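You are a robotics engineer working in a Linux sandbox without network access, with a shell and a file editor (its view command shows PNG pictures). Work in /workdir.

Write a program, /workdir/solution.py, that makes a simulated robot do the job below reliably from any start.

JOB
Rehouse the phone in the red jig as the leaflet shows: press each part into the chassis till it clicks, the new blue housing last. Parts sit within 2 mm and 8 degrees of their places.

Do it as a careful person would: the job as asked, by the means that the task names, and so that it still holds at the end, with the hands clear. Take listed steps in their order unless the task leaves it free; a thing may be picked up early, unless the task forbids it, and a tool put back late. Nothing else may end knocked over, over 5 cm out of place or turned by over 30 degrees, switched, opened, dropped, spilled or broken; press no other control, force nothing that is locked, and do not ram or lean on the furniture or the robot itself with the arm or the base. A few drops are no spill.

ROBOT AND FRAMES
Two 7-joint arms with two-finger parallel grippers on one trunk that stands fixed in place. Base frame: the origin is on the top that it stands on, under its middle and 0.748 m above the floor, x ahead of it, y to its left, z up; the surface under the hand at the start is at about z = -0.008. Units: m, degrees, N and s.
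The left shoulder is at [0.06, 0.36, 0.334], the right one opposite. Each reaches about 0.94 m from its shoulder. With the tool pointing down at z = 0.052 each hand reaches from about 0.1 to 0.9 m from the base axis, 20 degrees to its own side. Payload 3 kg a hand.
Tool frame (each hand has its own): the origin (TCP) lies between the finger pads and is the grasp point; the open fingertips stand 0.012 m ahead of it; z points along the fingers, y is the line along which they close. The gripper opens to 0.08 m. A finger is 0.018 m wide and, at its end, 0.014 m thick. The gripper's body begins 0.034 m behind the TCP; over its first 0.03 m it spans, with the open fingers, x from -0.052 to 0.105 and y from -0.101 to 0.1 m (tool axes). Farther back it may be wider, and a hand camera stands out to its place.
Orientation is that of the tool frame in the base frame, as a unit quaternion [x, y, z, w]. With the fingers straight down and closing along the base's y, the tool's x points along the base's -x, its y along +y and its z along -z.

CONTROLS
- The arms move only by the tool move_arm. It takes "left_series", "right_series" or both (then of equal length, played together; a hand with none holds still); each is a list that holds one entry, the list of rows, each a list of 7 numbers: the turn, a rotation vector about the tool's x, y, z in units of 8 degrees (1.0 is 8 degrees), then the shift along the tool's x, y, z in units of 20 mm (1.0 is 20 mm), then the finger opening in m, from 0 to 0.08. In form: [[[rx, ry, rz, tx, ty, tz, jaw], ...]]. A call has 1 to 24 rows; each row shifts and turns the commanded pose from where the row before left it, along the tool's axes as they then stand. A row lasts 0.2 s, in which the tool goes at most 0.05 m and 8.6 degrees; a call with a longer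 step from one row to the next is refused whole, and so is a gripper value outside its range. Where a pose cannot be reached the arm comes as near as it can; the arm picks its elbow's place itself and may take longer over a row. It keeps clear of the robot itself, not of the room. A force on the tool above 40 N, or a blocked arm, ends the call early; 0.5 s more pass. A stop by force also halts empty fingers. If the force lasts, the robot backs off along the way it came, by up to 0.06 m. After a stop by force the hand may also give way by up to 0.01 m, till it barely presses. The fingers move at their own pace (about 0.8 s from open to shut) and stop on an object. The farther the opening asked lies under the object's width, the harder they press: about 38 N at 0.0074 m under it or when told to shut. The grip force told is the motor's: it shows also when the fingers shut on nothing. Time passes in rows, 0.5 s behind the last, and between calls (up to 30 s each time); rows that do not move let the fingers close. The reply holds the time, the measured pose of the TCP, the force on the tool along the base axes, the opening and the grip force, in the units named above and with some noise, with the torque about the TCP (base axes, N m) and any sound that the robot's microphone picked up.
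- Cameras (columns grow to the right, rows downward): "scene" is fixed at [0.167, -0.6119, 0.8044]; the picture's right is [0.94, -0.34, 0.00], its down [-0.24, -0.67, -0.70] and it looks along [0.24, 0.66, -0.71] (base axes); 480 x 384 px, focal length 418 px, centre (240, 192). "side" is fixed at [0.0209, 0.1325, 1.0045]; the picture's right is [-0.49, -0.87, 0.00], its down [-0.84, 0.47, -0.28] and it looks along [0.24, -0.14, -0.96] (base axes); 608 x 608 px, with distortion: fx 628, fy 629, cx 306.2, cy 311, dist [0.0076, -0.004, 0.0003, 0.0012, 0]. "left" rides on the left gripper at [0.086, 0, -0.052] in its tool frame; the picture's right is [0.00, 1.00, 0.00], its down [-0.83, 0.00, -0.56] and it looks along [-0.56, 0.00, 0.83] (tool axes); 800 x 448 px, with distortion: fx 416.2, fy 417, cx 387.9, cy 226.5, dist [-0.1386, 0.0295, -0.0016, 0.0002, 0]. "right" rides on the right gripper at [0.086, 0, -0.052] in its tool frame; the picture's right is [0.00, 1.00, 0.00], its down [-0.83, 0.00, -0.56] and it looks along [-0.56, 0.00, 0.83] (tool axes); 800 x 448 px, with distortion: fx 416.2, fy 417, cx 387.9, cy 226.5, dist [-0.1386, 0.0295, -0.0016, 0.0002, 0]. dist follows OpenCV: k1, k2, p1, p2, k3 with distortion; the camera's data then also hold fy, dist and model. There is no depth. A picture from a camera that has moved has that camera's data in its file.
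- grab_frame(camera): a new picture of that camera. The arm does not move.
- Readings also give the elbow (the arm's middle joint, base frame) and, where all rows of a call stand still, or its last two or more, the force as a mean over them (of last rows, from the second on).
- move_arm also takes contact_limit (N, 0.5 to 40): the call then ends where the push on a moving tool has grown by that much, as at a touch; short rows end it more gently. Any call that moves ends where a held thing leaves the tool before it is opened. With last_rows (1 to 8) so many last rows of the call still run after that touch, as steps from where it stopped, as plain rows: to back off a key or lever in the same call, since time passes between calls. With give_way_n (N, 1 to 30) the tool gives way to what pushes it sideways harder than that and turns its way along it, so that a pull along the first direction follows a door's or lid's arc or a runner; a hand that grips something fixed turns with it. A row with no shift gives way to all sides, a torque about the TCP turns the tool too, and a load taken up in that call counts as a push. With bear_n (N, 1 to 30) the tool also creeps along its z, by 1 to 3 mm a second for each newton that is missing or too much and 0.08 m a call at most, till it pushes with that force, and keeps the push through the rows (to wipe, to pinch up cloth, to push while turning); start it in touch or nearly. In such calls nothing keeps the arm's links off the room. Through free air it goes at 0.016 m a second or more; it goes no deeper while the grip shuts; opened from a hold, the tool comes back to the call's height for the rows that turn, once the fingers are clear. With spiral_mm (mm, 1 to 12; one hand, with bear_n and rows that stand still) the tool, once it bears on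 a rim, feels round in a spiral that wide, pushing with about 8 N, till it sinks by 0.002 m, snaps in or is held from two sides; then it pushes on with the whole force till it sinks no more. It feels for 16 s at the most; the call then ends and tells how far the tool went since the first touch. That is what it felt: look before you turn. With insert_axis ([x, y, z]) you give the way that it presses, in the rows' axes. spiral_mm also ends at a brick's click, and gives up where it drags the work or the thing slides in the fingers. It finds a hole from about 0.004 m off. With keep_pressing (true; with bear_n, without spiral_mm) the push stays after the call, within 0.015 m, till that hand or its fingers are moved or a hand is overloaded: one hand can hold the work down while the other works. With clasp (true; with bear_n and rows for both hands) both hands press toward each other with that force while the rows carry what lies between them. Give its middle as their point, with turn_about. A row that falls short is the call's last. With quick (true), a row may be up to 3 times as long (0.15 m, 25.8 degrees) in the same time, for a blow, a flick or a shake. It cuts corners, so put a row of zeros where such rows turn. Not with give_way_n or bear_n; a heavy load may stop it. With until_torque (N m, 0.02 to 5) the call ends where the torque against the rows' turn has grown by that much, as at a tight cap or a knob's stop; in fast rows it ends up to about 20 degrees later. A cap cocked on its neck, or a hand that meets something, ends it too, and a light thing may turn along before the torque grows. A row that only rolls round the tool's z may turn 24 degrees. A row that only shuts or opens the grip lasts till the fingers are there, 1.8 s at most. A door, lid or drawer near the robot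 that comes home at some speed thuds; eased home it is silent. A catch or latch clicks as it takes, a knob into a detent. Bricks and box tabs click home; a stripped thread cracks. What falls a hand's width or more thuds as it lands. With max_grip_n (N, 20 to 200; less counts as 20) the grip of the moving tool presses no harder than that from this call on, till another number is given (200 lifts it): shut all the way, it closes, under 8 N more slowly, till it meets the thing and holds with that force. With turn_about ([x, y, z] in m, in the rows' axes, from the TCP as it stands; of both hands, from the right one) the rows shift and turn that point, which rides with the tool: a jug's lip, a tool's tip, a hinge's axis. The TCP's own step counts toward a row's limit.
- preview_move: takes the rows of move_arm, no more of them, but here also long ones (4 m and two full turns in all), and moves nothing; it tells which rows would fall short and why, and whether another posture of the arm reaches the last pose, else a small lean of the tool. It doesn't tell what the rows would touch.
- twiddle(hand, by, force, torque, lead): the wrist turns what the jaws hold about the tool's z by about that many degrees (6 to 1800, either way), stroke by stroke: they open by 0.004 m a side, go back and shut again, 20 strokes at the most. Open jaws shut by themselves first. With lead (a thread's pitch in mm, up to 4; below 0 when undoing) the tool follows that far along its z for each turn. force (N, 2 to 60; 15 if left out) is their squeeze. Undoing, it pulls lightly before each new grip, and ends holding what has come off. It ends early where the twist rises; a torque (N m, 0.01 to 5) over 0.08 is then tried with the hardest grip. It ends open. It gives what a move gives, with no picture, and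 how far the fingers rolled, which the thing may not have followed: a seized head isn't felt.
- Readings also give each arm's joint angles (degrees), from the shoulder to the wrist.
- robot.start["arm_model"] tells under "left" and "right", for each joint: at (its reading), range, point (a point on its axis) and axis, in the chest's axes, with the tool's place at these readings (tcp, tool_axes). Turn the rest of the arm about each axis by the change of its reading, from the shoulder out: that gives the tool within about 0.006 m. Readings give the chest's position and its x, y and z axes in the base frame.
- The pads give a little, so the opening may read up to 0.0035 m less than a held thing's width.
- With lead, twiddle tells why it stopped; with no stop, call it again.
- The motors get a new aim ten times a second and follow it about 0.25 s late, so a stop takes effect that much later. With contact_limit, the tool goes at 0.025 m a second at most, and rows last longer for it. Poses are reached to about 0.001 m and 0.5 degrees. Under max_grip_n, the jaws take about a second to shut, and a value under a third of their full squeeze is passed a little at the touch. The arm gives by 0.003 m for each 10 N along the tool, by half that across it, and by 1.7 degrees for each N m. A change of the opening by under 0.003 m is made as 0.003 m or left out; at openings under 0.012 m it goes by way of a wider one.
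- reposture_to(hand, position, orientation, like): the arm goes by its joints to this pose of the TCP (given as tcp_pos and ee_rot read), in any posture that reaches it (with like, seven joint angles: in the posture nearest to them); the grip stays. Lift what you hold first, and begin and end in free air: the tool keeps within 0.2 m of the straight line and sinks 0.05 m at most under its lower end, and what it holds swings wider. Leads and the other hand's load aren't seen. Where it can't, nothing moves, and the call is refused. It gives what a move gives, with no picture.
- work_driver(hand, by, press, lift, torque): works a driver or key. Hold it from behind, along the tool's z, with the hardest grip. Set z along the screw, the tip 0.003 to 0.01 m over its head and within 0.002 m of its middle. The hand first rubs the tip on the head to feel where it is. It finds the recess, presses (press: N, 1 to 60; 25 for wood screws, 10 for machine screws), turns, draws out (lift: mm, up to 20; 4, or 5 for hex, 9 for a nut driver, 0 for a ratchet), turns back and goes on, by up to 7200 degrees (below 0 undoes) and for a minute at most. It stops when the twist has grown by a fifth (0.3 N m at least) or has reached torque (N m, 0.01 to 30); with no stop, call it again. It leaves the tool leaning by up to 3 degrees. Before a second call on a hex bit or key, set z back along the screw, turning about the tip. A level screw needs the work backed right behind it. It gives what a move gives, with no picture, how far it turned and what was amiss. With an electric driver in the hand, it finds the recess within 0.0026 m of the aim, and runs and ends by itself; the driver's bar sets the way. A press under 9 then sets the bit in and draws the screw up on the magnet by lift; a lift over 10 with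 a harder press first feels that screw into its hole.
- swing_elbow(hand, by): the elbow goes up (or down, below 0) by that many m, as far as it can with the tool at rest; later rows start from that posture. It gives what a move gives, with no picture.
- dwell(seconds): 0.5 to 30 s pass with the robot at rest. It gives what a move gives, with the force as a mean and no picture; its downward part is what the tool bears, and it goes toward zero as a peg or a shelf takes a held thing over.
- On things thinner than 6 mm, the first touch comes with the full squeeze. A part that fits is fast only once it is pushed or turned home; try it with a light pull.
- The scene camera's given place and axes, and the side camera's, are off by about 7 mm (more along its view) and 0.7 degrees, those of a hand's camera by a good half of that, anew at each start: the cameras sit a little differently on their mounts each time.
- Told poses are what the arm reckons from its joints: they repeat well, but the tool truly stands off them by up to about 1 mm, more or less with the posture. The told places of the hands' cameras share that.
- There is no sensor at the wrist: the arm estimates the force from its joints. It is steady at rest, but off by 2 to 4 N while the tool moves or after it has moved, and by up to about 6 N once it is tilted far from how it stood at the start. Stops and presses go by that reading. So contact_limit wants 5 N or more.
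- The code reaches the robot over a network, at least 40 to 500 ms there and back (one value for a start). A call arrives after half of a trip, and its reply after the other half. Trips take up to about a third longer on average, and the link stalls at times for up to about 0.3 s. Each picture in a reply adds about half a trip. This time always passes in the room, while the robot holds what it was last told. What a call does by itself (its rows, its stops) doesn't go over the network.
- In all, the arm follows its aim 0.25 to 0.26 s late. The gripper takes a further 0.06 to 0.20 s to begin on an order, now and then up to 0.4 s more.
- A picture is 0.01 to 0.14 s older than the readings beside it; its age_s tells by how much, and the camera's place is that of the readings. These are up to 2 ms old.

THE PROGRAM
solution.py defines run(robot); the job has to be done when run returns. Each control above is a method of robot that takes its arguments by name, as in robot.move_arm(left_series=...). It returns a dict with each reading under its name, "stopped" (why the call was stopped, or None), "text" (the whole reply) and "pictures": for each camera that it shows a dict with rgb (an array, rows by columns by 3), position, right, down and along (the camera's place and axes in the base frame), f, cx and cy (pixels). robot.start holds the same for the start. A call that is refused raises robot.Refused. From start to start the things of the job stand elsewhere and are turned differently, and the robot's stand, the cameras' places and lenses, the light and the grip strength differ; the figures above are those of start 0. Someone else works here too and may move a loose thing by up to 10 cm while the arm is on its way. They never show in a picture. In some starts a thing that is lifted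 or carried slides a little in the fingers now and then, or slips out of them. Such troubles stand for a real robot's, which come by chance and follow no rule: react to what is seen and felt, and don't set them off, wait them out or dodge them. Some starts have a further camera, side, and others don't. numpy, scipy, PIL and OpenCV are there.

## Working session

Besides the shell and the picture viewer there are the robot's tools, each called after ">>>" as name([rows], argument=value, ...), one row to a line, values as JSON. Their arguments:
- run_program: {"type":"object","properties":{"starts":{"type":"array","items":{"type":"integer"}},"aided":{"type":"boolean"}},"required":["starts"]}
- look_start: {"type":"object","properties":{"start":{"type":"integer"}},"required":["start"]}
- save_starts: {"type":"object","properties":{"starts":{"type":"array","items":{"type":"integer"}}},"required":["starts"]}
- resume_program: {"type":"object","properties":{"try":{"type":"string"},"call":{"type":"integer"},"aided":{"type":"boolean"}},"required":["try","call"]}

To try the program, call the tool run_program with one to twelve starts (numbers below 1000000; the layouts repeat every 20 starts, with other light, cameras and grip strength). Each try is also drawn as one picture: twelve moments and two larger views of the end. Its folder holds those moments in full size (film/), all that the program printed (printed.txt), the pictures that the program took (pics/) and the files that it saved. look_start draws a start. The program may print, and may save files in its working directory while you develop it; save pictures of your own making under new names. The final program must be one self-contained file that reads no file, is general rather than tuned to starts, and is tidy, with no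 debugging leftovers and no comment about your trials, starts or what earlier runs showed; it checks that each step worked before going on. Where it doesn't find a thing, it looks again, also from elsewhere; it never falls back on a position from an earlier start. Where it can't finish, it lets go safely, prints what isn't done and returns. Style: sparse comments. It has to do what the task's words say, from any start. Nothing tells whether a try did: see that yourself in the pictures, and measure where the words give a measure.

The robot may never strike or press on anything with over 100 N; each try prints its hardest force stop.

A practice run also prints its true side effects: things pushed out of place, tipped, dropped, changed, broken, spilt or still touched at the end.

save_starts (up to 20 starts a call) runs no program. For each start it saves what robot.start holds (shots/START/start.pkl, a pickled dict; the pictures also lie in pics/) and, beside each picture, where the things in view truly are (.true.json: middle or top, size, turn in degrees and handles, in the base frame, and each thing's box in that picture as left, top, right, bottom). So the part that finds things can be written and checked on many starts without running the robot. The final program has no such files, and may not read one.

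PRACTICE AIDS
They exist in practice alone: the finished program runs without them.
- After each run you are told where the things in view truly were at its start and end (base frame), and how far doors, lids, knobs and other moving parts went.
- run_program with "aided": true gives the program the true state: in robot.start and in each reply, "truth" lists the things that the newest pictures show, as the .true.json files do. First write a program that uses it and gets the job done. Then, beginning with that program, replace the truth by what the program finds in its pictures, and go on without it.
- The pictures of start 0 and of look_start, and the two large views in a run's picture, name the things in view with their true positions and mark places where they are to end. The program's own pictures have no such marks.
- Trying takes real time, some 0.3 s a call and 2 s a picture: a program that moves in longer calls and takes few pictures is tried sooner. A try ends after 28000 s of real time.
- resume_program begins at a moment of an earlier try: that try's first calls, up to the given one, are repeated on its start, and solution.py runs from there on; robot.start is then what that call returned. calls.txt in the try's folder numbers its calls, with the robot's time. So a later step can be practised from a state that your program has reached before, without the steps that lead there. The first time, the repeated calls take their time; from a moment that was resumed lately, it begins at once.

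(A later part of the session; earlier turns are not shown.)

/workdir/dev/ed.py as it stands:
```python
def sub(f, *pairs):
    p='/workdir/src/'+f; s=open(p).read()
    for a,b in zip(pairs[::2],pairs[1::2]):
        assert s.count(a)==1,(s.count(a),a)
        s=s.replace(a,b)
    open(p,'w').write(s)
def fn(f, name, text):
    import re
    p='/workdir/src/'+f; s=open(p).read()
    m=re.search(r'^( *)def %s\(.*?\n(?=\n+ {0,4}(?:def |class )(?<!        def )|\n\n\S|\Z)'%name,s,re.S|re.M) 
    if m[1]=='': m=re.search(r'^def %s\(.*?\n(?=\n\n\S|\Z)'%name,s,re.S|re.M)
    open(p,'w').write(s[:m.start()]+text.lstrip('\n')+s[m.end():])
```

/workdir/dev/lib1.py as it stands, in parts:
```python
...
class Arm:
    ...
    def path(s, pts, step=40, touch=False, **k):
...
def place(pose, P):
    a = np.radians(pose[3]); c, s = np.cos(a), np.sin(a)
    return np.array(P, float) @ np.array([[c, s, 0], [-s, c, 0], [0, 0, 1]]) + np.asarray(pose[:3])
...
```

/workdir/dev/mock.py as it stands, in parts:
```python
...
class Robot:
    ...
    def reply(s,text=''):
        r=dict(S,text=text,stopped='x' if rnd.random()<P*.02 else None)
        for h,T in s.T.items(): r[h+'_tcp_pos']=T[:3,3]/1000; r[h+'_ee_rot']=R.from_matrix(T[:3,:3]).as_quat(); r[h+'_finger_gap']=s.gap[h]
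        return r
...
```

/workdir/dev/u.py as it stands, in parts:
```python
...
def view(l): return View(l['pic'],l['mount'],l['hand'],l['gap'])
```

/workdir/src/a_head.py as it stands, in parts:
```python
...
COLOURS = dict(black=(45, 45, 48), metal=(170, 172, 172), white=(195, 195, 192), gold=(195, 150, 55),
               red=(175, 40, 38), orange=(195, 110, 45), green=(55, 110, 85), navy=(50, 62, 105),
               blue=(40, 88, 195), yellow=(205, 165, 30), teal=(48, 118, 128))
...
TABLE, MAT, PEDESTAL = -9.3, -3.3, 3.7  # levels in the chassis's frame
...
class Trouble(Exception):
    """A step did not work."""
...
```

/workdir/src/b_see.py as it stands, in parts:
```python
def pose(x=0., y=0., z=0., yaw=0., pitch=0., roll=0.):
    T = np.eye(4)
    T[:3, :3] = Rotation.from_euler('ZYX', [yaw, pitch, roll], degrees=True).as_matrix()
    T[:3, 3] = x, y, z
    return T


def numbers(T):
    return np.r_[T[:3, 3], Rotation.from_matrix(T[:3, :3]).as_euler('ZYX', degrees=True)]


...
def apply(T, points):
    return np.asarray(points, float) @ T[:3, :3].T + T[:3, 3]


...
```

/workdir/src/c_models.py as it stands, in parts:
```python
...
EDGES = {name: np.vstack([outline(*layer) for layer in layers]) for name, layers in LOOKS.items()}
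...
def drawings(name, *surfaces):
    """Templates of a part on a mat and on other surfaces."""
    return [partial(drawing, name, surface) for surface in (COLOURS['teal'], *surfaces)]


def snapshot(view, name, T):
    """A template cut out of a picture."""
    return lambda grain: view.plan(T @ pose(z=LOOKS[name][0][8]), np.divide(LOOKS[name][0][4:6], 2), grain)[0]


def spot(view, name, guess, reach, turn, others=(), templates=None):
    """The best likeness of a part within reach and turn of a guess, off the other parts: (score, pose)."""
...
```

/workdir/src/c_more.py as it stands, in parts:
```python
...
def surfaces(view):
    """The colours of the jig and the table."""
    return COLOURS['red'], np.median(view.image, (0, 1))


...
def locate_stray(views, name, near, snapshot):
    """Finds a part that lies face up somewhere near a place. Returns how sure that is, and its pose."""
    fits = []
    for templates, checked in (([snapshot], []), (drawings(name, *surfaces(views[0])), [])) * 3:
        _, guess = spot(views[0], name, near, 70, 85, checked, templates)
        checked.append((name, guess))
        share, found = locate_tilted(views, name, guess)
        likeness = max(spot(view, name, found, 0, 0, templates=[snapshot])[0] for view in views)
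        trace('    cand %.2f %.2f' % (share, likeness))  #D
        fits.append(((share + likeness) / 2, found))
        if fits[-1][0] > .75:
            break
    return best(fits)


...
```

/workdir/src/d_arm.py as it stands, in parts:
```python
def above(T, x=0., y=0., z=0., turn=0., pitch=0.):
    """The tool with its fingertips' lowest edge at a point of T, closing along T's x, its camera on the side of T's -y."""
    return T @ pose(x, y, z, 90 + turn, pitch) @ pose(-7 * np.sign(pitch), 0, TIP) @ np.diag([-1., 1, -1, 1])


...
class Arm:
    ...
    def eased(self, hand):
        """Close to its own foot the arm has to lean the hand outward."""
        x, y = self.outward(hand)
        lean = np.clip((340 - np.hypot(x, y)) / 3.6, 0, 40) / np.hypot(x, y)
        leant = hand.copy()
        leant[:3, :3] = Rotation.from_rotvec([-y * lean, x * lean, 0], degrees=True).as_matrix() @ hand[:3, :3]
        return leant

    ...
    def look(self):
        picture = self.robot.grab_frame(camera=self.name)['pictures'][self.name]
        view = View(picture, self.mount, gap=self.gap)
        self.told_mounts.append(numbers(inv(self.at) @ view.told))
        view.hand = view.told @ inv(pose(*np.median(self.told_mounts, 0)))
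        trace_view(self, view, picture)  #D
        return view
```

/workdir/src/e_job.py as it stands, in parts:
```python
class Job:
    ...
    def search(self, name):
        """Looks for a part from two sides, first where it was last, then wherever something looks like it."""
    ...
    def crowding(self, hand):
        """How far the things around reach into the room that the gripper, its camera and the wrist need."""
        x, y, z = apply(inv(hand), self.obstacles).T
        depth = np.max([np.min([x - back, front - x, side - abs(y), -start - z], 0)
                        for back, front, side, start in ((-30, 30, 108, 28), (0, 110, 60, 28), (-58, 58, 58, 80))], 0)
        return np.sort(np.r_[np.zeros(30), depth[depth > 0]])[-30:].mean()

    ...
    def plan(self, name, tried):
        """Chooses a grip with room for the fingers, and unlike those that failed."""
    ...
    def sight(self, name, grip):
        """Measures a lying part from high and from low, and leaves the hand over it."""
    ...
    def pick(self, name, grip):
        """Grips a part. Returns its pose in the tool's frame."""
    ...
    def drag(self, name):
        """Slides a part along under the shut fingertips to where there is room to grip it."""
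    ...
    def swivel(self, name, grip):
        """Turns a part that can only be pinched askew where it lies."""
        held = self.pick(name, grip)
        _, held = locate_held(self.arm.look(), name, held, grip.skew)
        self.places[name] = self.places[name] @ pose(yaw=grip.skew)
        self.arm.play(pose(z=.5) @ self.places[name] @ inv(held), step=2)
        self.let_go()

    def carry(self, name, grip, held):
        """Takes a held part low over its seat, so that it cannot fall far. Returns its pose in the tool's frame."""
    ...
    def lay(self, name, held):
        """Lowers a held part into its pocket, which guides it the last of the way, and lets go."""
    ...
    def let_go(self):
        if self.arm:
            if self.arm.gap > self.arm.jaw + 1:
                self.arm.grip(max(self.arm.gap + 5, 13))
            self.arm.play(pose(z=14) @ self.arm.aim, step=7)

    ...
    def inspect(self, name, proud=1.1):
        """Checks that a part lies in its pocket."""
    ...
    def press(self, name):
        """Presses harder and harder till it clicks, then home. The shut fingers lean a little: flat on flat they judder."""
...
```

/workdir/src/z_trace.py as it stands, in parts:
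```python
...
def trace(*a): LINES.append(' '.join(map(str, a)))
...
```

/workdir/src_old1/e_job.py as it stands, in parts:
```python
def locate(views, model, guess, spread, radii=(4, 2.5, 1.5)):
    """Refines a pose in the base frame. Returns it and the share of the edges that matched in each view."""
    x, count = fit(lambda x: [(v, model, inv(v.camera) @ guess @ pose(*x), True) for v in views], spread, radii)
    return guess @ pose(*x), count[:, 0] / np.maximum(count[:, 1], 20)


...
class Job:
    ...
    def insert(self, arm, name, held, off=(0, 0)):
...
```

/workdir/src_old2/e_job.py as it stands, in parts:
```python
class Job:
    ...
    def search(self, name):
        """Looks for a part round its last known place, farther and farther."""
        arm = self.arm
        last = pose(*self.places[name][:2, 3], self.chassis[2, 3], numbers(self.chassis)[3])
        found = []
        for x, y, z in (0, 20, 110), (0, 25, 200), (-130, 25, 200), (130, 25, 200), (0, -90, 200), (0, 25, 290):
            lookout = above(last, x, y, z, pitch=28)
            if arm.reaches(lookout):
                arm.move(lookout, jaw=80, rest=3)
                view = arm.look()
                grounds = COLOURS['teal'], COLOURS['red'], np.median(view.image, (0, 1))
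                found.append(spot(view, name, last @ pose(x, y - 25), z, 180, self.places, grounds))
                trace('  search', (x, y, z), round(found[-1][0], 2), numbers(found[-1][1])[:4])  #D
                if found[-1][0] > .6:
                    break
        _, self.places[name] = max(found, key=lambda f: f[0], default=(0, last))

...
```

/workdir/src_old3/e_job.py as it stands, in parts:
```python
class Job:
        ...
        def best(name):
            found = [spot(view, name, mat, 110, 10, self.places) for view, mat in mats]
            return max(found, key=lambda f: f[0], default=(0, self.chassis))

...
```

```bash
cd /workdir && cat src/e_job.py | head -330
```

```text
class Job:
    def __init__(self, robot):
        self.robot = robot
        self.arms = [Arm(robot, 'right'), Arm(robot, 'left')]
        self.arm, self.turn = None, 0
        self.chassis, self.chassis_for = None, {}
        self.places, self.snapshots, self.strays, self.done = {}, {}, set(), []
        self.obstacles, self.mats = np.zeros((0, 3)), []

    def park(self, arm):
        x, y = (1, 0) if self.chassis is None else self.chassis[:2, 3] - arm.base
        angle = np.arctan2(y, x) + arm.side * np.radians(75)
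        home = above(pose(*arm.base + 340 * np.array([np.cos(angle), np.sin(angle)]), 330, -90))
        arm.play(pose(z=max(340 - arm.aim[2, 3], 0)) @ arm.aim)
        arm.move(*arm.swing(home), jaw=80)

    def over_jig(self, arm, turn=0, z=110):
        return arm.eased(above(self.chassis, 0, 0, z, turn))

    def stand_by(self, turn=0):
        """Brings the hand over the jig, where it has room to turn."""
        arm = self.arm
        turns = np.linspace(self.turn, turn, int(abs(turn - self.turn) / 80) + 2) if turn != self.turn else [turn]
        arm.move(pose(z=max(50 - arm.aim[2, 3], 0)) @ arm.aim, *(self.over_jig(arm, t) for t in turns))
        self.turn = turn

    def call(self, arm):
        """Gives the work area to one arm, or to none. Each arm has its own slightly different idea of where things are."""
        if self.arm is arm:
            return
        if self.arm:
            self.stand_by()
            self.park(self.arm)
            self.chassis_for[self.arm] = self.chassis
        self.arm, before = arm, self.chassis[2, 3]
        if arm:
            arm.move(*arm.swing(self.over_jig(arm, z=320)))
            arm.raise_elbow()
            self.chassis = self.chassis_for[arm] if arm in self.chassis_for else self.calibrate()
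            self.places = {name: pose(z=self.chassis[2, 3] - before) @ T for name, T in self.places.items()}

    def calibrate(self):
        """Finds the chassis, and how the camera sits on the hand."""
        arm = self.arm
        for height in 100, 150, 125:
            arm.move(arm.eased(above(self.chassis, 0, 35, height, pitch=25)), jaw=80, rest=4)
            first = arm.look()
            jig = find_jig([first])
            if jig is not None:
                arm.move(arm.eased(above(jig, 0, 25, 68)), jaw=20, rest=5)
                mount, chassis, share = locate_camera([first, arm.look()], jig)
                if share > .5:
                    arm.mount = mount
                    return chassis
        raise Trouble('the chassis is not to be seen')

    def find_chassis(self):
        cameras = self.robot.start['pictures']
        self.chassis = find_jig(map(View, cameras.values()))
        for arm in self.arms:
            self.park(arm)
        if self.chassis is None:
            self.chassis = find_jig(View(self.robot.grab_frame(camera=name)['pictures'][name]) for name in cameras)
        if self.chassis is None:
            raise Trouble('the red jig is not to be seen')
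        self.arms.sort(key=lambda arm: np.linalg.norm(self.chassis[:2, 3] - arm.base))
        self.call(self.arms[0])

    def survey(self):
        """Finds the parts on the mats, and what stands up around them."""
        arm, areas = self.arm, []
        _, _, z, yaw = numbers(self.chassis)[:4]
        arm.play(self.over_jig(arm, z=250), jaw=80)
        for side in -1, 1:
            views = []
            for x in 130, 200:
                arm.move(arm.eased(above(self.chassis, side * x, 30, 290, pitch=28)), rest=3)
                views.append(arm.look())
            points = relief(*views)
            for mat, width, length in patches(views[1], 'teal', z + MAT):
                if width > 100:
                    points = points[np.any(abs(apply(inv(mat), points)[:, :2]) > (width / 2, length / 2), 1)]
                    areas += [(view, pose(*mat[:2, 3], z + PEDESTAL, yaw + wrap(numbers(mat)[3] - yaw, 90))) for view in views]
                    if side * (inv(self.chassis) @ mat)[0, 3] > 0:
                        self.mats.append((mat, MAT, width, length))
            self.obstacles = np.vstack([self.obstacles, points[(points[:, 2] > z + 35) & (points[:, 2] < z + 180)]])
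        arm.move(self.over_jig(arm, z=280))
        if not areas:
            raise Trouble('the mats are not to be seen')

        def likeness(name):
            return best((*spot(view, name, area, 110, 10, self.places.items()), view) for view, area in areas)

        large = [name for name in PARTS if LOOKS[name][0][5] > 20]
        for name in large + sorted(PARTS.keys() - large, key=lambda name: -likeness(name)[0]):
            _, place, view = likeness(name)
            self.places[name], self.snapshots[name] = place, snapshot(view, name, place)
            top, share = (PEDESTAL + 7, .7) if name == 'housing' else (PEDESTAL, .8)
            self.mats.append((place, top, *np.multiply(LOOKS[name][0][4:6], share)))
            trace('  spot', name, numbers(self.places[name])[:4])  #D

    def ground(self, name):
        """What lies round a part."""
        blocks = [(self.chassis @ pose(x, y, top), *size) for x, y, top, *size in BENCH]
        blocks += [(level(T, self.chassis[2, 3] + top), *size) for T, top, *size in self.mats]
        return Ground(blocks + [block(other, T) for other, T in self.places.items() if other != name])

    def suspects(self, name):
        """Looks all round the jig from high up. Yields the likeliest places of a part."""
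        found, near = [], self.places[name]
        for x, y in product((-200, 0, 200), (-90, 0)):
            lookout = self.arm.eased(above(self.chassis, x, y + 25, 200, pitch=20))
            if not found:
                self.stand_by()
            if self.crowding(lookout) < 1 and self.arm.reaches(lookout):
                self.arm.move(lookout, jaw=80, rest=3)
                view = self.arm.look()
                others = [(other, T) for other, T in self.places.items() if other != name and spot(view, other, T, 6, 4)[0] > .5]
                middle = pose(*apply(self.chassis, (x, y, PEDESTAL)), numbers(near)[3])
                found.append(spot(view, name, middle, 200, 85, others, [self.snapshots[name], *drawings(name, *surfaces(view))]))
                trace('  suspect', (x, y), round(found[-1][0], 2), numbers(found[-1][1])[:4])  #D
        while found:
            _, place = best(found)
            yield pose(*place[:3, 3], numbers(near)[3])
            found = [(score, T) for score, T in found if np.linalg.norm(T[:2, 3] - place[:2, 3]) > 50]

    def search(self, name):
        """Looks for a part from two sides, first where it was last, then wherever something looks like it."""
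        fits, last = [(0, None)], self.places[name]
        self.call(self.arm or self.arms[0])
        for near in chain([last], self.suspects(name)):
            with suppress(Cramped):
                aloft = level(near, self.chassis[2, 3] + 12)
                grip = self.choose(aloft, aloft, grips(name, False))
                self.stand_by(grip.turn)
                views = []
                for step in 0, np.copysign(60, -(inv(self.chassis) @ near)[0, 3]):
                    self.arm.play(pose(*step * self.chassis[:3, 0]) @ aloft @ grip.hand @ HIGH_VIEW, jaw=80, rest=4)
                    views.append(self.arm.look())
                fits.append(locate_stray(views, name, level(near, self.chassis[2, 3] + PEDESTAL), self.snapshots[name]))
                trace('  search', round(fits[-1][0], 2), numbers(inv(self.chassis) @ fits[-1][1]))  #D
                if fits[-1][0] > .55:
                    break
        share, place = best(fits)
        if share < .35:
            raise Lost(f'the {name} is nowhere to be seen face up')
        self.places[name] = place
        self.strays.add(name)

    def crowding(self, hand):
        """How far the things around reach into the room that the gripper, its camera and the wrist need."""
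        x, y, z = apply(inv(hand), self.obstacles).T
        depth = np.max([np.min([x - back, front - x, side - abs(y), -start - z], 0)
                        for back, front, side, start in ((-30, 30, 108, 28), (0, 110, 60, 28), (-58, 58, 58, 80))], 0)
        return np.sort(np.r_[np.zeros(30), depth[depth > 0]])[-30:].mean()

    def choose(self, start, end, options):
        """Calls the arm for the best of the options, (cost, grip), that can take a thing from start to end."""
        if self.arm:
            self.stand_by()
            self.arm.raise_elbow()
        arms = [arm for arm in self.arms if np.linalg.norm(arm.outward(self.over_jig(arm))) < 700]
        askew, ranked = numbers(inv(self.chassis) @ start)[3], []
        for cost, grip in options:
            hands = start @ grip.hand, end @ grip.hand
            cost += sum(map(self.crowding, hands)) + abs(grip.turn + askew) / 80
            for arm in arms:
                near, far = sorted(np.linalg.norm(arm.outward(hand)) for hand in hands)
                if near > 230 and far < 760:
                    ranked.append((cost + max(330 - near, 0) / 15 + .5 * (arm is not self.arm), arm, grip, *hands))
        failed = []  #D
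        for cost, arm, grip, first, last in sorted(ranked, key=lambda option: option[0])[:300]:
            way = []
            if arm is not self.arm:
                self.call(None)
                way = arm.swing(self.over_jig(arm, z=320))
            way += [self.over_jig(arm, turn) for turn in (grip.turn / 2, grip.turn)]
            if arm.reaches(*way, first @ HIGH_VIEW, first @ LOW_VIEW, first, last):
                trace('  choose', arm.name, grip.turn, 'pitch %.0f' % np.degrees(np.arcsin(grip.hand[2, 0])), apply(grip.hand, (0, 0, TIP)).round(1), round(cost, 1), 'crowd', round(self.crowding(first), 1), round(self.crowding(last), 1), 'after', len(failed), failed[:1])  #D
                self.call(arm)
                return grip
            failed.append('%s%d/%.0f/%.0f=%s' % (arm.name[0], grip.turn, np.degrees(np.arcsin(grip.hand[2, 0])), grip.hand[1, 3], arm.why))  #D
        trace('  noreach', len(failed), *failed[:20])  #D
        raise Cramped('there is no room to grip it')

    def plan(self, name, tried):
        """Chooses a grip with room for the fingers, and unlike those that failed."""
        place, seat, ground = self.places[name], self.chassis @ pose(*PARTS[name].seat), self.ground(name)
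        options = []
        for cost, grip in grips(name, name in self.strays):
            depth = max(ground.depth(T @ grip.hand, underside(grip.width, grip.jaw)) for T in (place, pose(z=2.2) @ seat))
            cost += sum(max(2 - np.linalg.norm(stride(old.hand, grip.hand)[0]) / 45, 0) for old in tried)
            if depth < 1:
                options.append((cost + 5 * max(depth, 0), grip))
        return self.choose(place, seat, options)

    def sight(self, name, grip):
        """Measures a lying part from high and from low, and leaves the hand over it."""
        arm, place = self.arm, self.places[name]
        self.follow(name)
        self.stand_by(grip.turn)
        arm.move(place @ grip.hand @ HIGH_VIEW, jaw=max(grip.jaw + 12, 25), rest=3)
        high = arm.look()
        surface = np.median(high.plan(place, np.add(LOOKS[name][0][4:6], 5), 1)[0], (0, 1))
        reach, rise = (4, .5) if name in self.strays else (25, .1)
        score, found = spot(high, name, place, reach, 15, templates=drawings(name, surface))
        old = place  #D
        share, place = best(locate([high], EDGES[name], guess, [1, 1, .01, 4]) for guess in (found, place))
        trace('  view', round(score, 2), numbers(inv(old) @ place)[:4], round(share, 2))  #D
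        if max(score, share) < .35:
            raise Trouble('it is not where it was')
        self.places[name], low = place, place @ grip.hand @ LOW_VIEW
        arm.move(pose(z=max(self.ground(name).depth(low, underside(grip.width, arm.jaw)) + 4, 0)) @ low, rest=3)
        share, self.places[name] = locate([high, arm.look()], EDGES[name], place, [1, 1, rise, 2])
        trace('  sight', numbers(self.places[name])[:4], round(share, 2), 'z over jig %.2f' % (self.places[name][2, 3] - self.chassis[2, 3]))  #D
        if share < np.clip(1 - score, .3, .6):
            raise Trouble('it is not where it was')
        self.snapshots[name] = snapshot(high, name, self.places[name])

    def reach_down(self, place, grip):
        """Sets the opening above all that stands around, then lowers the fingers to a part."""
        arm, height = self.arm, 7 + max(self.chassis[2, 3] + PEDESTAL - place[2, 3], 0)
        arm.move(place @ pose(z=height) @ grip.hand, jaw=grip.jaw)
        arm.grip(grip.jaw)
        if height > 10:
            arm.settle(arm.aim, [.7, .7, 1, 1])
        if not arm.play(place @ grip.hand, step=2):
            raise Trouble('the fingers did not get down to it')

    def pick(self, name, grip):
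        """Grips a part. Returns its pose in the tool's frame."""
        arm, place = self.arm, self.places[name]
        self.reach_down(place, grip)
        arm.settle(place @ grip.hand, [.7, .7, .25, 1])
        before = arm.at
        arm.grip(grip.width - 8)
        trace('  grip gap %.1f' % arm.gap, arm.force, stride(place @ grip.hand, arm.at)[1])  #D
        if not grip.width - 3 < arm.gap < grip.jaw - 2:
            raise Trouble('the fingers missed it')
        return inv(between(before, arm.at, .5)) @ place

    def drag(self, name):
        """Slides a part along under the shut fingertips to where there is room to grip it."""
        place = self.places[name]
        end, options = way_out(name, place, self.ground(name))
        trace('  drag', stride(place, end)[1], len(options))  #D
        touch = self.choose(place, end, options)
        self.sight(name, touch)
        place, end = self.places[name], self.places[name] @ inv(place) @ end
        self.reach_down(place, touch)
        self.arm.play(*(T @ pose(z=-2) @ touch.hand for T in (place, end)), step=3, rest=1)
        trace('  dragged', self.arm.force, stride(end @ touch.hand, self.arm.at)[1])  #D
        self.places[name] = end
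        self.let_go()

    def swivel(self, name, grip):
        """Turns a part that can only be pinched askew where it lies."""
        held = self.pick(name, grip)
        _, held = locate_held(self.arm.look(), name, held, grip.skew)
        self.places[name] = self.places[name] @ pose(yaw=grip.skew)
        self.arm.play(pose(z=.5) @ self.places[name] @ inv(held), step=2)
        self.let_go()

    def carry(self, name, grip, held):
        """Takes a held part low over its seat, so that it cannot fall far. Returns its pose in the tool's frame."""
        arm, start = self.arm, self.arm.at
        hover = self.chassis @ pose(*PARTS[name].seat[:2], 15) @ inv(held)
        lifted = level(start @ held, max(self.chassis[2, 3] + 15, (start @ held)[2, 3] + 8)) @ inv(held)
        try:
            arm.move(pose(z=3) @ start, lifted, step=6, rest=1)
            arm.move(hover, step=20, rest=3)
        except Trouble:
            if arm.gap > grip.width - 4:
                arm.play(lifted, pose(z=1) @ start, step=10)
            raise
        finally:
            self.places[name] = level(arm.at @ held, self.chassis[2, 3])
        if arm.gap < grip.width - 4:
            raise Trouble('it slipped')
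        share, found = locate_held(arm.look(), name, held)
        return found if share > .4 else held

    def lay(self, name, held):
        """Lowers a held part into its pocket, which guides it the last of the way, and lets go."""
        arm = self.arm
        self.places[name] = self.chassis @ pose(*PARTS[name].seat)
        seat = self.places[name] @ inv(held)
        arm.move(pose(z=6) @ seat, step=5, rest=1)
        arm.settle(pose(z=6) @ seat, [.4, .4, .6, np.degrees(.8 / max(LOOKS[name][0][4:6]))])
        arm.play(pose(z=seat[2, 3] + 2.2 - arm.at[2, 3]) @ arm.aim, step=1.5)
        trace('  down', numbers(inv(self.places[name]) @ arm.at @ held), arm.force)  #D
        self.let_go()

    def let_go(self):
        if self.arm:
            if self.arm.gap > self.arm.jaw + 1:
                self.arm.grip(max(self.arm.gap + 5, 13))
            self.arm.play(pose(z=14) @ self.arm.aim, step=7)

    def follow(self, name):
        """Looks at a part's seat and follows the chassis, which has some play in the jig."""
        arm = self.arm
        if self.turn:
            self.stand_by()
        arm.move(arm.eased(above(self.chassis, 0, 5 + max(PARTS[name].seat[1], 0) * .8, 60)), jaw=40, rest=3)
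        view = arm.look()
        share, found = locate([view], phone_edges(self.done), self.chassis, [.5, .5, .02, .3], (5, 3, 2, 1.5))
        trace('  chassis', numbers(inv(self.chassis) @ found)[:4], round(share, 2))  #D
        if share > .5:
            self.chassis = found
        return view

    def inspect(self, name, proud=1.1):
        """Checks that a part lies in its pocket."""
        view = self.follow(name)
        seat = self.chassis @ pose(*PARTS[name].seat) @ pose(z=proud)
        share, found = locate([view], EDGES[name], seat, [1, 1, 1e-4, 3])
        x, y, _, yaw = numbers(inv(seat) @ found)[:4]
        trace('  inspect', numbers(inv(seat) @ found)[:4], round(share, 2))  #D
        if share < .4 or np.hypot(x, y) > 1.6 or abs(yaw) > 7:
            raise Trouble('it does not lie in its pocket')

    def press(self, name):
        """Presses harder and harder till it clicks, then home. The shut fingers lean a little: flat on flat they judder."""
        arm, part, before = self.arm, PARTS[name], self.arm.clicks
        points = [above(self.chassis @ pose(*part.seat), *part.press, pitch=pitch) for pitch in (-5, 5, 15, 25, 35)]
        point = next((T for T in points if np.linalg.norm(arm.outward(T)) > 290 and arm.reaches(T)), points[-1])
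        arm.move(pose(z=18) @ point, pose(z=5) @ point, jaw=0)
```

```bash
cd /workdir && cat src/e_job.py | tail -n +331; cat src/z_trace.py; cat dev/drop.py; cat build.sh
```

```text
        arm.grip(0)
        free = arm.play(pose(z=-.5) @ point, step=1.2)
        log = [(arm.at[2, 3] - point[2, 3], arm.force[2])]  #D
        for _ in range(20):
            clicked = arm.clicks > before
            if arm.force[2] > (22 if clicked else 33) or arm.at[2, 3] < point[2, 3] - 2 or clicked and not free:
                break
            free = arm.play(pose(z=-1.8 if arm.force[2] < 22 else -1) @ arm.aim, step=1)
            log.append((arm.at[2, 3] - point[2, 3], arm.force[2]))  #D
            if clicked and arm.force[2] > 12:
                break
        trace('  press', ' '.join('/'.join('%.1f' % v for v in l) for l in log), arm.clicks - before)  #D
        arm.play(pose(z=3) @ point, step=3)
        arm.move(pose(z=15) @ point, step=8)

    def seat(self, name, grip):
        held = self.carry(name, grip, self.pick(name, grip))
        before = self.arm.clicks
        self.lay(name, held)
        for _ in range(3):
            self.inspect(name)
            self.press(name)
            if self.arm.clicks > before:
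                return
        raise Trouble('it did not click')

    def install(self, name):
        tried, reason = [], None
        for _ in range(8):
            try:
                if reason:
                    self.search(name)
                try:
                    grip = self.plan(name, tried)
                except Cramped:
                    if name in self.strays:
                        self.drag(name)
                    raise
                self.sight(name, grip)
                if grip.skew:
                    self.swivel(name, grip)
                    continue
                tried.append(grip)
                self.seat(name, grip)
                self.done.append(name)
                return
            except Trouble as trouble:
                reason = trouble
                trace('TROUBLE', trouble, self.arm and self.arm.reply['clock']); self.arm and self.arm.look()  #D
                self.let_go()
        raise Trouble(f'{name}: {reason or "it cannot be gripped squarely"}')

    def work(self):
        self.find_chassis()
        self.survey()
        for name in PARTS:
            trace('==', name, self.arm.reply['clock'])  #D
            self.install(name)
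            for other in reversed(self.done):
                if sum(arm.clicks for arm in self.arms) < len(self.done):
                    trace('TROUBLE loose')  #D
                    self.press(other)
        self.inspect('housing', 0)


def run(robot):
    job = Job(robot)
    try:
        job.work()
        print('The phone is rehoused.')
    except (Trouble, Lost, robot.Refused) as trouble:
        print(f'Stopped ({trouble}). Not in place:', ', '.join(name for name in PARTS if name not in job.done))
    finally:  #D
        trace_end()  #D
    with suppress(Trouble, robot.Refused):
        job.let_go()
        job.call(None)


import pickle, sys
np.set_printoptions(precision=2, suppress=True, linewidth=200)
LOG, LINES, CALLS = [], [], [0]
def trace(*a): LINES.append(' '.join(map(str, a)))
def trace_reply(arm, r):
    CALLS[0] += 1
    x = [l for l in r['text'].split('\n') if not l.startswith(('clock', 'left_', 'right_', 'chest', 'left joints', 'right joints', 'head pan', 'stops so far'))]
    if x and r['clock'] > 0: trace('   >>', r['clock'], x, arm.force)
def trace_view(arm, view, picture):
    LOG.append(dict(tag=sys._getframe(2).f_code.co_name, name=sys._getframe(2).f_locals.get('name'), arm=arm.name, pic=picture, hand=view.hand, gap=view.gap, mount=arm.mount, chassis=getattr(sys._getframe(2).f_locals.get('self'), 'chassis', None), t=arm.reply['clock']))
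def trace_end():
    for l in LOG: l['pic'] = dict(l['pic'], rgb=cv2.imencode('.jpg', l['pic']['rgb'], [cv2.IMWRITE_JPEG_QUALITY, 97, cv2.IMWRITE_JPEG_SAMPLING_FACTOR, cv2.IMWRITE_JPEG_SAMPLING_FACTOR_444])[1])
    pickle.dump(LOG, open('log.pkl', 'wb')); open('trace.txt', 'w').write('\n'.join(LINES) + '\n')
def trace_why(t, n):
    m = re.search(r'short: row ([\d, ]+) \(row \d+: (.*?); short by ([\d.]+) m and ([\d.]+)', t)
    if not m: return t[:100]
    why = 'B' if 'body' in m[2] else 'O' if 'other arm' in m[2] else 'j' + ''.join(re.findall(r'\d', m[2].split('(')[0])) if 'joint' in m[2] else 'S' if 'itself' in m[2] else m[2]
    return '%s%s:%d%s' % (''.join('eglhtuvwxyz'[min(n - int(r), 10)] for r in m[1].split(',')), why, float(m[3]) * 1000, '' if 'another posture' in t else '!')

_carry, _dropped = Job.carry, set()
KEY={'blue logic board':'logic board','green socket board':'socket board','square camera':'camera','gold earpiece':'earpiece','white headphone jack':'jack','round vibration motor':'motor','long loudspeaker':'loudspeaker','orange link strip':'link strip','black board shield':'shield','small phone battery':'battery','new blue housing':'housing'}
def carry(self, name, grip, held):
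    if name in _dropped: return _carry(self, name, grip, held)
    _dropped.add(name); arm, start = self.arm, self.arm.at
    hover = self.chassis @ pose(*PARTS[name].seat[:2], 15) @ inv(held)
    lifted = pose(z=max(hover[2, 3] - start[2, 3], 8)) @ start
    arm.move(pose(z=3) @ start, lifted, step=6, rest=1)
    far = np.linalg.norm(stride(lifted, hover)[1]); d = np.random.default_rng(int(arm.reply['clock'] * 10)).uniform(0, far)
    s = np.clip(d + 20 * np.arange(-int(d / 20) - 2, 3), 0, far) / far
    poses = [between(lifted, hover, k) for k in s]
    rows = arm.series([arm.aim] + poses + poses[-1:] * 2)
    for r in rows[arm.name + '_series'][0][-4:]: r[6] = (arm.gap + 8) / 1000
    arm.read(self.robot.move_arm(**rows)); arm.aim = arm.at if arm.reply['stopped'] else poses[-1]; arm.jaw = arm.gap
    self.places[name] = level(arm.at @ held, self.chassis[2, 3])
    raise Trouble('test drop')
Job.carry = carry
_install = Job.install
def install(self, name):
    try: _install(self, name)
    except (Trouble, Lost) as t: trace('TROUBLE GAVE UP', t); self.call(self.arm or self.arms[0])
Job.install = install
_search = Job.search
def search(self, name):
    try: _search(self, name)
    finally:
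        if self.arm:
            self.arm.play(rest=1)
            for t in self.arm.reply.get('truth', []):
                if KEY.get(t['name']) == name: trace('  true', apply(inv(self.chassis), np.array(t['centre']) * 1000).round(0), round(wrap(t['yaw'] - numbers(self.chassis)[3])), 'tilt', t['tilt'])
Job.search = search
#!/bin/bash
cd /workdir
if [ "$1" = final ]; then cat src/[a-e]_*.py | grep -v '#D$' > solution.py; else cat src/*.py > solution.py; fi
python3 -m py_compile solution.py && wc -l solution.py
```

```bash
cd /workdir && cat dev/ed.py dev/srch.py dev/dsum.py dev/mock.py | cut -c1-220; ls; ls tries | tail -20
```

```text
def sub(f, *pairs):
    p='/workdir/src/'+f; s=open(p).read()
    for a,b in zip(pairs[::2],pairs[1::2]):
        assert s.count(a)==1,(s.count(a),a)
        s=s.replace(a,b)
    open(p,'w').write(s)
def fn(f, name, text):
    import re
    p='/workdir/src/'+f; s=open(p).read()
    m=re.search(r'^( *)def %s\(.*?\n(?=\n+ {0,4}(?:def |class )(?<!        def )|\n\n\S|\Z)'%name,s,re.S|re.M) 
    if m[1]=='': m=re.search(r'^def %s\(.*?\n(?=\n\n\S|\Z)'%name,s,re.S|re.M)
    open(p,'w').write(s[:m.start()]+text.lstrip('\n')+s[m.end():])
# re-evaluates the logged searches against the logged truth
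from u import *
import u
C=[]; u.trace=lambda s:C.append([float(x) for x in s.split()[1:]])
def searches(pat,most=3):
  for f in sorted(glob.glob(f'../runs/{pat}')):
    r=f.split('/')[-1]; L=load(r); B={re.sub(r' [\d.]+$','',b.split('\n')[0]):b for b in open(f+'/trace.txt').read().split('\n== ')[1:]}
    for n,b in B.items():
        S=[l for l in L if l['tag']=='sight' and l['name']==n]; Q=[l for l in L if l['tag']=='search' and l['name']==n]
        if not Q: continue
        num=lambda s:[float(x) for x in re.findall(r'-?\d+\.?\d*',s)]
        T0=pose(*num(re.search(r'sight (\[.*?\])',b)[1])); sn=snapshot(view(S[0]),n,T0)
        ev=[(l.split()[0],num(l)) for l in b.split('\n') if l.startswith(('  search','  true'))]; k=0
        for i,(e,v) in enumerate(ev):
            if e!='search': continue
            true=next((w for e2,w in ev[i:] if e2=='true'),[0]*5); a,c=Q[2*k:2*k+2]; k+=1
            if k>most: break
            p=apply(a['hand'],(0,0,102)); ch=a['chassis']
            yield r,n,k,[view(a),view(c)],pose(p[0],p[1],ch[2,3]+PEDESTAL,numbers(ch)[3]),sn,ch,true
if __name__=='__main__':
  good=[]
  for r,n,k,V,g,sn,ch,true in searches(sys.argv[1],int(sys.argv[2])):
    C.clear(); s,T=locate_stray(V,n,g,sn); N=numbers(inv(ch)@T@pose(z=2.3)); tilt=np.degrees(np.arccos(T[2,2]-1e-9)); c=max(C,key=sum)
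    ok=np.linalg.norm(N[:3]-true[:3])<4 and abs(tilt-true[4])<7
    if ok: good.append('%s %d/%d'%(n[:3],c[0]*100,c[1]*100))
    else: print(r[-2:],n[:5],k,c,'off %.0f tilt %.0f/%.0f'%(np.linalg.norm(N[:3]-true[:3]),tilt,true[4]),end=' | ')
  print('\nGOOD',*sorted(good))
import sys,glob,re
for f in sorted(glob.glob(f'/workdir/runs/{sys.argv[1]}*/trace.txt')):
    T=re.sub(' +',' ',open(f).read()).replace('[ ','[').replace(' ]',']').replace('. ',' ').replace('.]',']'); ok=[]
    for b in T.split('\n== ')[1:]:
        ls=b.split('\n'); tr=[re.sub(r'TROUBLE | [\d.]+$|the |it is ','',l)[:26] for l in ls if 'TROUBLE' in l and 'test drop' not in l]
        true=([l[6:] for l in ls if l.startswith(' true')]+[''])[0]
        if tr: print(f.split('/')[-2][-2:],ls[0][:6],true,'|',';'.join(tr)[:150],'drags',b.count(' drag '))
        else: ok.append(ls[0][:4]+':'+true.split('tilt ')[-1])
    print('  ok',*ok)
# dry run of solution.py on a fake robot with random outcomes; reports lines never run
import pickle,sys,random,numpy as np,ast
from scipy.spatial.transform import Rotation as R
src=open('/workdir/solution.py').read(); G={}; exec(compile(src,'SOL','exec'),G); pose=G['pose']
S=pickle.load(open('/workdir/shots/0/start.pkl','rb')); rnd=random.Random(1)
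class Robot:
    class Refused(Exception): pass
    def __init__(s):
        s.start=S; s.T={}; s.gap={}
        for h in 'left','right':
            T=pose(*np.array(S[h+'_tcp_pos'])*1000); T[:3,:3]=R.from_quat(S[h+'_ee_rot']).as_matrix(); s.T[h]=T; s.gap[h]=.08
        s.M={h:np.linalg.inv(s.T[h])@G['View'](S['pictures'][h]).told for h in s.T}
    def reply(s,text=''):
        r=dict(S,text=text,stopped='x' if rnd.random()<P*.02 else None)
        for h,T in s.T.items(): r[h+'_tcp_pos']=T[:3,3]/1000; r[h+'_ee_rot']=R.from_matrix(T[:3,:3]).as_quat(); r[h+'_finger_gap']=s.gap[h]
        return r
    def move_arm(s,max_grip_n=None,**k):
        f=sys._getframe(); names=[]
        while f: names.append(f.f_code.co_name); f=f.f_back
        for n,v in k.items():
            if not n.endswith('_series'): continue
            h=n[:-7]; assert 1<=len(v[0])<=24
            for r in v[0]:
                r=np.array(r); assert np.linalg.norm(r[:3])*8<8.6 and np.linalg.norm(r[3:6])*20<50 and 0<=r[6]<=.08
                D=pose(*r[3:6]*20); D[:3,:3]=R.from_rotvec(r[:3]*8,degrees=True).as_matrix(); s.T[h]=s.T[h]@D
                s.gap[h]=r[6]+(.007 if {'pick','carry','lay','swivel','turn_over'}&set(names) and not {'let_go','reach_down'}&set(names) and rnd.random()>P*.05 else 0)
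        return s.reply('heard: snap' if 'press' in names and rnd.random()<.1 else 'heard: pop' if 'press' in names and rnd.random()<.02*P else '')
    def preview_move(s,**k): return dict(text='every row is in reach' if rnd.random()>.3*P else 'no')
    def swing_elbow(s,**k): return s.reply()
    def grab_frame(s,camera):
        p=dict(S['pictures'][camera])
        if camera in s.T: C=s.T[camera]@s.M[camera]; p.update(position=C[:3,3]/1000,right=C[:3,0],down=C[:3,1],along=C[:3,2])
        return dict(pictures={camera:p})
def stub(name,f,n=2):
    real=G[name]; c=[0]
    def g(*a,**k):
        key=sys._getframe(1).f_lineno
        if key not in c: c.append(key); real(*a,**k)
        return f(*a,**k)
    G[name]=g
CH=pose(287,1,2,-90)
stub('find_jig',lambda v:CH if rnd.random()>.3*P else None); stub('locate_camera',lambda v,j:(np.eye(4),CH,.9))
stub('patches',lambda v,c,z:[(CH@pose(-160,0,-3),145,160),(CH@pose(190,0,-3),170,185)]); stub('relief',lambda a,b:np.array([[600.,0,100]]*40))
stub('spot',lambda v,n,g,r,*a,**k:(rnd.uniform(.3,1),g@pose(*[rnd.uniform(-r,r)/2 for _ in 'xy'])))
stub('locate',lambda v,m,g,*a:(.9 if rnd.random()>.15*P else .1,g)); stub('locate_held',lambda v,n,h,s=0:(.9,h))
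stub('locate_stray',lambda v,n,g,*a:(rnd.uniform(.2,1),CH@pose(rnd.uniform(-75,-55),0,-9.3,rnd.uniform(-30,30))))
exec(open('/workdir/dev/mock_more.py').read())
hit=set()
def tr(f,e,a):
    if f.f_code.co_filename!='SOL': return None
    hit.add(f.f_lineno); return tr
import os; os.chdir('/tmp'); sys.settrace(tr)
for P in [0]+[1]*int(sys.argv[1]): G['run'](Robot())
sys.settrace(None); lines=src.split('\n')
for fn in ast.walk(ast.parse(src)):
    if isinstance(fn,ast.FunctionDef):
        m=sorted({n.lineno for n in ast.walk(fn) if isinstance(n,ast.stmt) and n is not fn and n.lineno not in hit and not lines[n.lineno-1].strip().startswith('"""') and '#D' not in lines[n.lineno-1]})
        if m: print('not run:',fn.name,len(m),lines[m[0]-1].strip()[:70])
__pycache__
build.sh
dev
pics
runs
shots
solution.py
src
src_old1
src_old2
src_old3
start0
tab.py
vls: cannot access 'tries': No such file or directory
```

```bash
cd /workdir/dev && cat > /tmp/e1.py <<'EOF'
import sys; sys.path.insert(0,'/workdir/dev')
from ed import *
sub('c_more.py',
'''    """The colours of the jig and the table."""
    return COLOURS['red'], np.median(view.image, (0, 1))''',
'''    """The colours of the jig, the chassis and the table."""
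    return COLOURS['red'], COLOURS['metal'], np.median(view.image, (0, 1))''',
'''        fits.append(((share + likeness) / 2, found))
        if fits[-1][0] > .75:''',
'''        fits.append((min(share + .1, likeness), found))
        if fits[-1][0] > .7:''')
sub('e_job.py',
'''                found.append(spot(view, name, middle, 200, 85, others, [self.snapshots[name], *drawings(name, *surfaces(view))]))
''',
'''                found.append(spot(view, name, middle, 105, 85, others, [self.snapshots[name], *drawings(name, *surfaces(view))]))
''',
'''        for x, y in product((-200, 0, 200), (-90, 0)):
            lookout = self.arm.eased(above(self.chassis, x, y + 25, 200, pitch=20))''',
'''        for x, y in product((-190, 0, 190), (-65, 25)):
            lookout = self.arm.eased(above(self.chassis, x, y, 200, pitch=20))''',
'''                middle = pose(*apply(self.chassis, (x, y, PEDESTAL)), numbers(near)[3])
''',
'''                middle = self.chassis @ pose(x, y / 3, PEDESTAL)
''',
'''        found, near = [], self.places[name]
''','''        found = []
''',
'''            yield pose(*place[:3, 3], numbers(near)[3])
''','''            yield place
''',
'''                if fits[-1][0] > .55:''','''                if fits[-1][0] > .62:''',
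'''        share, place = best(fits)
        if share < .35:
            raise Lost''','''        merit, place = best(fits)
        if merit < .52:
            raise Lost''')
EOF
python3 /tmp/e1.py; grep -h 'choose' ../runs/03[2-6]*/trace.txt | awk '{for(i=1;i<=NF;i++) if($i=="crowd") print ($(i+1)>$(i+2)?$(i+1):$(i+2))}' | sort -n | uniq -c | tail -20; grep -h 'spot ' ../runs/034*/trace.txt | head -3; python3 dsum.py 036
```

```text
    606 0.0
      2 0.1
      6 0.2
      1 0.3
      4 0.4
      2 0.7
      1 0.9
      1 1.1
      1 2.9
      1 3.1
      1 5.7
      1 6.2
      1 7.7
      2 9.5
      1 13.6
      1 14.1
      1 14.7
      1 16.4
      1 18.3
      1 19.3
  spot logic board 0.85 [ 327.85 -147.62    9.54  -68.43]
  spot link strip 0.87 [295.55  60.83   9.54 -94.84]
  spot battery 0.92 [ 212.93 -205.13    9.54  -63.43]
42 housin [48 -10 4] 2 tilt 18 | there is no room to grip i drags 1
  ok sock:6 logi:5 earp:0 jack:0 came:0 moto:0 loud:0 link:0 batt:16 shie:6
45 housin [71 9 8] -1 tilt 6 | there is no room to grip i drags 1
  ok sock:15 logi:2 earp:0 jack:0 came:0 moto:0 loud:14 link:8 batt:24 shie:19
52 socket [-70 -69 1] 2 tilt 20 | right arm was stopped;not where it was;fingers missed it;left arm was stopped;not where it was;hemmed in;not where it was;GAVE UP socket board: not  drags 0
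52 jack 7 [-52 39 -7] 4 tilt 0 | not where it was;not where it was;not where it was drags 0
52 motor  [-196 -40 1] -70 tilt 95 | not where it was;not where it was;not where it was;hemmed in;not where it was;hemmed in;not where it was;GAVE UP motor: not where i drags 0
52 loudsp [-45 -45 3] 28 tilt 180 | not where it was;not where it was;not where it was;not where it was;GAVE UP loudspeaker is now drags 0
52 link s [-1 -25 7] 8 tilt 3 | not where it was drags 0
52 housin [92 -19 -1] -1 tilt 7 | there is no room to grip i drags 1
  ok logi:16 earp:0 came:0 batt:0 shie:7
57 socket [-2 -53 8] 1 tilt 3 | fingers missed it;it did not click;right arm was stopped;it did not click;right arm was stopped;not where it was;not where it was;GAVE UP socket board drags 0
57 earpie [-88 72 -4] 73 tilt 149 | hemmed in;hemmed in;not where it was;right arm was stopped;not where it was;not where it was;not where it was;GAVE UP earpiece: not wher drags 0
57 link s [-54 -30 -8] -2 tilt 0 | not where it was;not where it was;not where it was;not where it was;there is no room to grip i drags 5
  ok logi:0 jack:0 came:0 moto:0 loud:0 batt:12 shie:0 hous:15
```

```bash
cd /workdir && grep 'choose' runs/0[23]*/trace.txt | awk '{for(i=1;i<=NF;i++) if($i=="crowd" && ($(i+1)>5||$(i+2)>5)) print}' | cut -c1-150 | tail -30
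```

```text
runs/029_start64/trace.txt:  choose right 90 pitch -18 y -2 16.0 crowd 0.0 10.7 after 22 ['r0/24/-3=hlgeB:33']
runs/034_start84/trace.txt:  choose right 90 pitch -18 y -2 14.8 crowd 0.0 9.5 after 22 ['r0/24/-3=hlgeB:30']
runs/036_start52/trace.txt:  choose left -90 pitch -18 [ 3.2 -1.7  4. ] 22.3 crowd 16.4 0.0 after 1 ['r-90/-18/-2=eB:5']
runs/036_start52/trace.txt:  choose right -90 pitch -18 [6.7 0.  4.4] 42.4 crowd 19.3 19.3 after 0 []
runs/036_start52/trace.txt:  choose right -90 pitch -18 [6.7 0.  4.4] 33.3 crowd 14.7 14.7 after 0 []
runs/036_start52/trace.txt:  choose left -180 pitch 24 [-0.   6.4  5. ] 43.2 crowd 18.3 18.3 after 2 ['r-180/24/2=thB:0']
runs/036_start52/trace.txt:  choose left -180 pitch -18 [ 0.  -6.7  4.4] 34.0 crowd 14.1 14.1 after 1 ['r-180/-18/-3=thB:0']
runs/036_start52/trace.txt:  choose right 90 pitch 36 [2.2 0.  7.3] 21.4 crowd 6.2 0.0 after 0 []
runs/036_start52/trace.txt:  choose right 0 pitch -18 [0.  6.7 4.4] 30.8 crowd 13.6 13.6 after 0 []
runs/036_start52/trace.txt:  choose left -90 pitch 24 [-9.9  0.   5. ] 11.7 crowd 5.7 0.0 after 0 []
runs/036_start57/trace.txt:  choose right 180 pitch 24 [0.  2.9 4.4] 18.6 crowd 9.5 0.0 after 1 ['r-180/24/-2=thlgeB:0']
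runs/036_start57/trace.txt:  choose right 90 pitch 12 [ 6.8 -0.   3.1] 19.8 crowd 7.7 7.7 after 0 []
```

```bash
cd /workdir/dev && cat > /tmp/e2.py <<'EOF'
import sys; sys.path.insert(0,'/workdir/dev')
from ed import *
sub('e_job.py',
'''            yield place
''','''            yield pose(*place[:3, 3], numbers(self.chassis)[3])
''',
'''            cost += sum(map(self.crowding, hands)) + abs(grip.turn + askew) / 80
''','''            crowding = list(map(self.crowding, hands))
            cost += sum(crowding) + abs(grip.turn + askew) / 80
''',
'''                if near > 230 and far < 760:''','''                if near > 230 and far < 760 and crowding[0] < 7:''',
'''        share, self.places[name] = locate([high, arm.look()], EDGES[name], place, [1, 1, rise, 2])
        trace('  sight', numbers(self.places[name])[:4], round(share, 2), 'z over jig %.2f' % (self.places[name][2, 3] - self.chassis[2, 3]))  #D
        if share < np.clip(1 - score, .3, .6):
            raise Trouble('it is not where it was')
        self.snapshots[name] = snapshot(high, name, self.places[name])
''','''        share, place = locate([high, arm.look()], EDGES[name], place, [1, 1, rise, 2])
        trace('  sight', numbers(place)[:4], round(share, 2), 'z over jig %.2f' % (place[2, 3] - self.chassis[2, 3]))  #D
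        if share > np.clip(1 - score, .3, .6):
            self.places[name], self.snapshots[name] = place, snapshot(high, name, place)
        elif name not in self.strays:
            raise Trouble('it is not where it was')
''',
'''                if sum(arm.clicks for arm in self.arms) < len(self.done):''','''                if self.clicks() < len(self.done):''')
fn('e_job.py','seat','''
    def fetch(self, name, tried):
        """Brings a part into its pocket."""
        for _ in range(4):
            try:
                grip = self.plan(name, tried)
            except Cramped:
                if name in self.strays:
                    self.drag(name)
                raise
            self.sight(name, grip)
            if not grip.skew:
                tried.append(grip)
                return self.lay(name, self.carry(name, grip, self.pick(name, grip)))
            self.swivel(name, grip)
        raise Trouble('it cannot be gripped squarely')

    def clicks(self):
        return sum(arm.clicks for arm in self.arms)
''')
fn('e_job.py','install','''
    def install(self, name):
        tried, reason, before = [], None, self.clicks()
        for _ in range(8):
            try:
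                if self.clicks() <= before:
                    if reason:
                        self.search(name)
                    self.fetch(name, tried)
                for _ in range(3):
                    self.inspect(name, self.clicks() > before)
                    self.press(name)
                    if self.clicks() > before:
                        return self.done.append(name)
                raise Trouble('it did not click')
            except Trouble as trouble:
                reason = trouble
                trace('TROUBLE', trouble, self.arm and self.arm.reply['clock']); self.arm and self.arm.look()  #D
                self.let_go()
        raise Trouble(f'{name}: {reason}')
''')
sub('e_job.py',
'''    def inspect(self, name, proud=1.1):
        """Checks that a part lies in its pocket."""''','''    def inspect(self, name, home):
        """Checks that a part lies in its pocket, where it stands a little proud till it is pressed home."""''',
'''@ pose(z=proud)''','''@ pose(z=0 if home else 1.1)''',
"self.inspect('housing', 0)","self.inspect('housing', True)")
EOF
python3 /tmp/e2.py; grep -h "pop" ../runs/0[23]*/trace.txt | cut -c1-200 | head; grep -l "pop" ../runs/0[0-3]*/trace.txt
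```

```text
   >> 564.0 ['heard: pop'] [ 1.3  0.  -2. ]
   >> 377.3 ['heard: pop'] [ 0.  -0.4  0. ]
../runs/029_start64/trace.txt
../runs/032_start48/trace.txt
```

```bash
cd /workdir && grep -h -B14 -A14 "pop" runs/032_start48/trace.txt | cut -c1-170; echo ......; grep -h -B10 -A4 "pop" runs/029_start64/trace.txt | cut -c1-170
```

```text
  press -0.0/2.7 -0.2/5.3 -0.3/10.7 -0.4/16.1 1
== battery 344.1
  choose right 0 pitch 0 y 0 0.8 crowd 0.4 0.0 after 0 []
  view 0.91 [ 1.39 -3.45  0.   -0.31] [1.]
  sight [178.27 -60.16   6.13 -97.16] 0.9894736842105263 z over jig 3.49
   settle 0 [-0.14  0.46 -0.23  0.05 -0.11 -0.01]
  grip gap 39.0 [-0.7  1.2  0.4] [ 0.02 -0.44  0.23]
  held [ 0.18  0.07  0.1  -0.1 ] 0.97
   settle 1 [-0.07  0.33  0.44 -0.03  0.46 -0.22]
  down [ 0.34 -0.15  1.54 -0.02 -0.22  0.46] [-1.3  0.6 -0.5]
  chassis [ 0.03 -0.08 -0.    0.04] [0.8]
  inspect [0.26 0.08 0.   0.14] [0.9]
   >> 375.1 ['heard: snap'] [-2.1 -3.1 14.3]
  press 1.0/5.5 0.5/7.5 0.3/14.3 0.3/19.1 1
   >> 377.3 ['heard: pop'] [ 0.  -0.4  0. ]
  chassis [ 0.4   0.06 -0.02  0.02] [0.81]
  inspect [-0.1   0.37  0.   -0.16] [0.89]
   >> 386.1 ['heard: snap'] [-2.6 -2.6  7.8]
  press 1.0/5.7 -0.0/7.8 -0.1/11.3 -0.1/16.7 1
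== shield 390.8
  choose right 90 pitch 36 y 0 7.3 crowd 0.2 0.0 after 0 []
  view 0.85 [-0.04 -0.25  0.    1.58] [0.97]
  sight [246.64 -68.69   6.35 -95.3 ] 0.8743879955570871 z over jig 3.73
   settle 4 [ 0.35 -0.48 -0.29 -0.01 -0.32  0.48]
  grip gap 26.3 [-0.5  0.6 -0.7] [-0.36  0.39  0.21]
  held [-0.01 -0.78 -0.01 -0.04] 0.89
   settle 1 [-0.34 -0.39  0.41 -0.07 -0.11  0.15]
  down [ 0.16 -0.51  3.53 -0.02 -0.19 -0.2 ] [-0.4 -0.8  3.9]
  chassis [-0.41  0.42  0.03 -0.01] [0.79]
......
  sight [  84.6  -129.31    9.41  -97.72] 0.9578947368421052 z over jig 3.79
   settle 2 [-0.59 -0.06  0.29 -0.07  0.11  0.12]
  grip gap 39.0 [ 1.4 -0.7 -0.7] [ 0.72  0.12 -0.29]
  held [-0.38  0.08  0.12] [-0.09] [0.95]
   settle 1 [ 0.24 -0.3   0.45 -0.07 -0.11  0.11]
  down [-0.2   0.04  1.45 -0.18  0.11 -0.11] [ 0.9  0.3 -0.4]
  chassis [-0.08  0.28  0.04  0.28] [0.81]
  inspect [-0.05 -0.26  0.   -0.34] [0.99]
   >> 562.9 ['heard: snap'] [1.  2.4 7.8]
  press 1.1/7.8 True
   >> 564.0 ['heard: pop'] [ 1.3  0.  -2. ]
== shield 565.7
   >> 569.0 ['left hand out of reach, approached as far as the arm can: row 1'] [ 0.3 -1.1 -1.3]
  elbow [26.8, -4.6, 39.5, 160.4, 7.6, 23.3, 57.1] [26.8, -4.6, 39.4, 160.4, 7.5, 23.3, 57.1]
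  choose left 0 pitch 0 y 0 0.1 crowd 0.0 0.0 after 0 []
```

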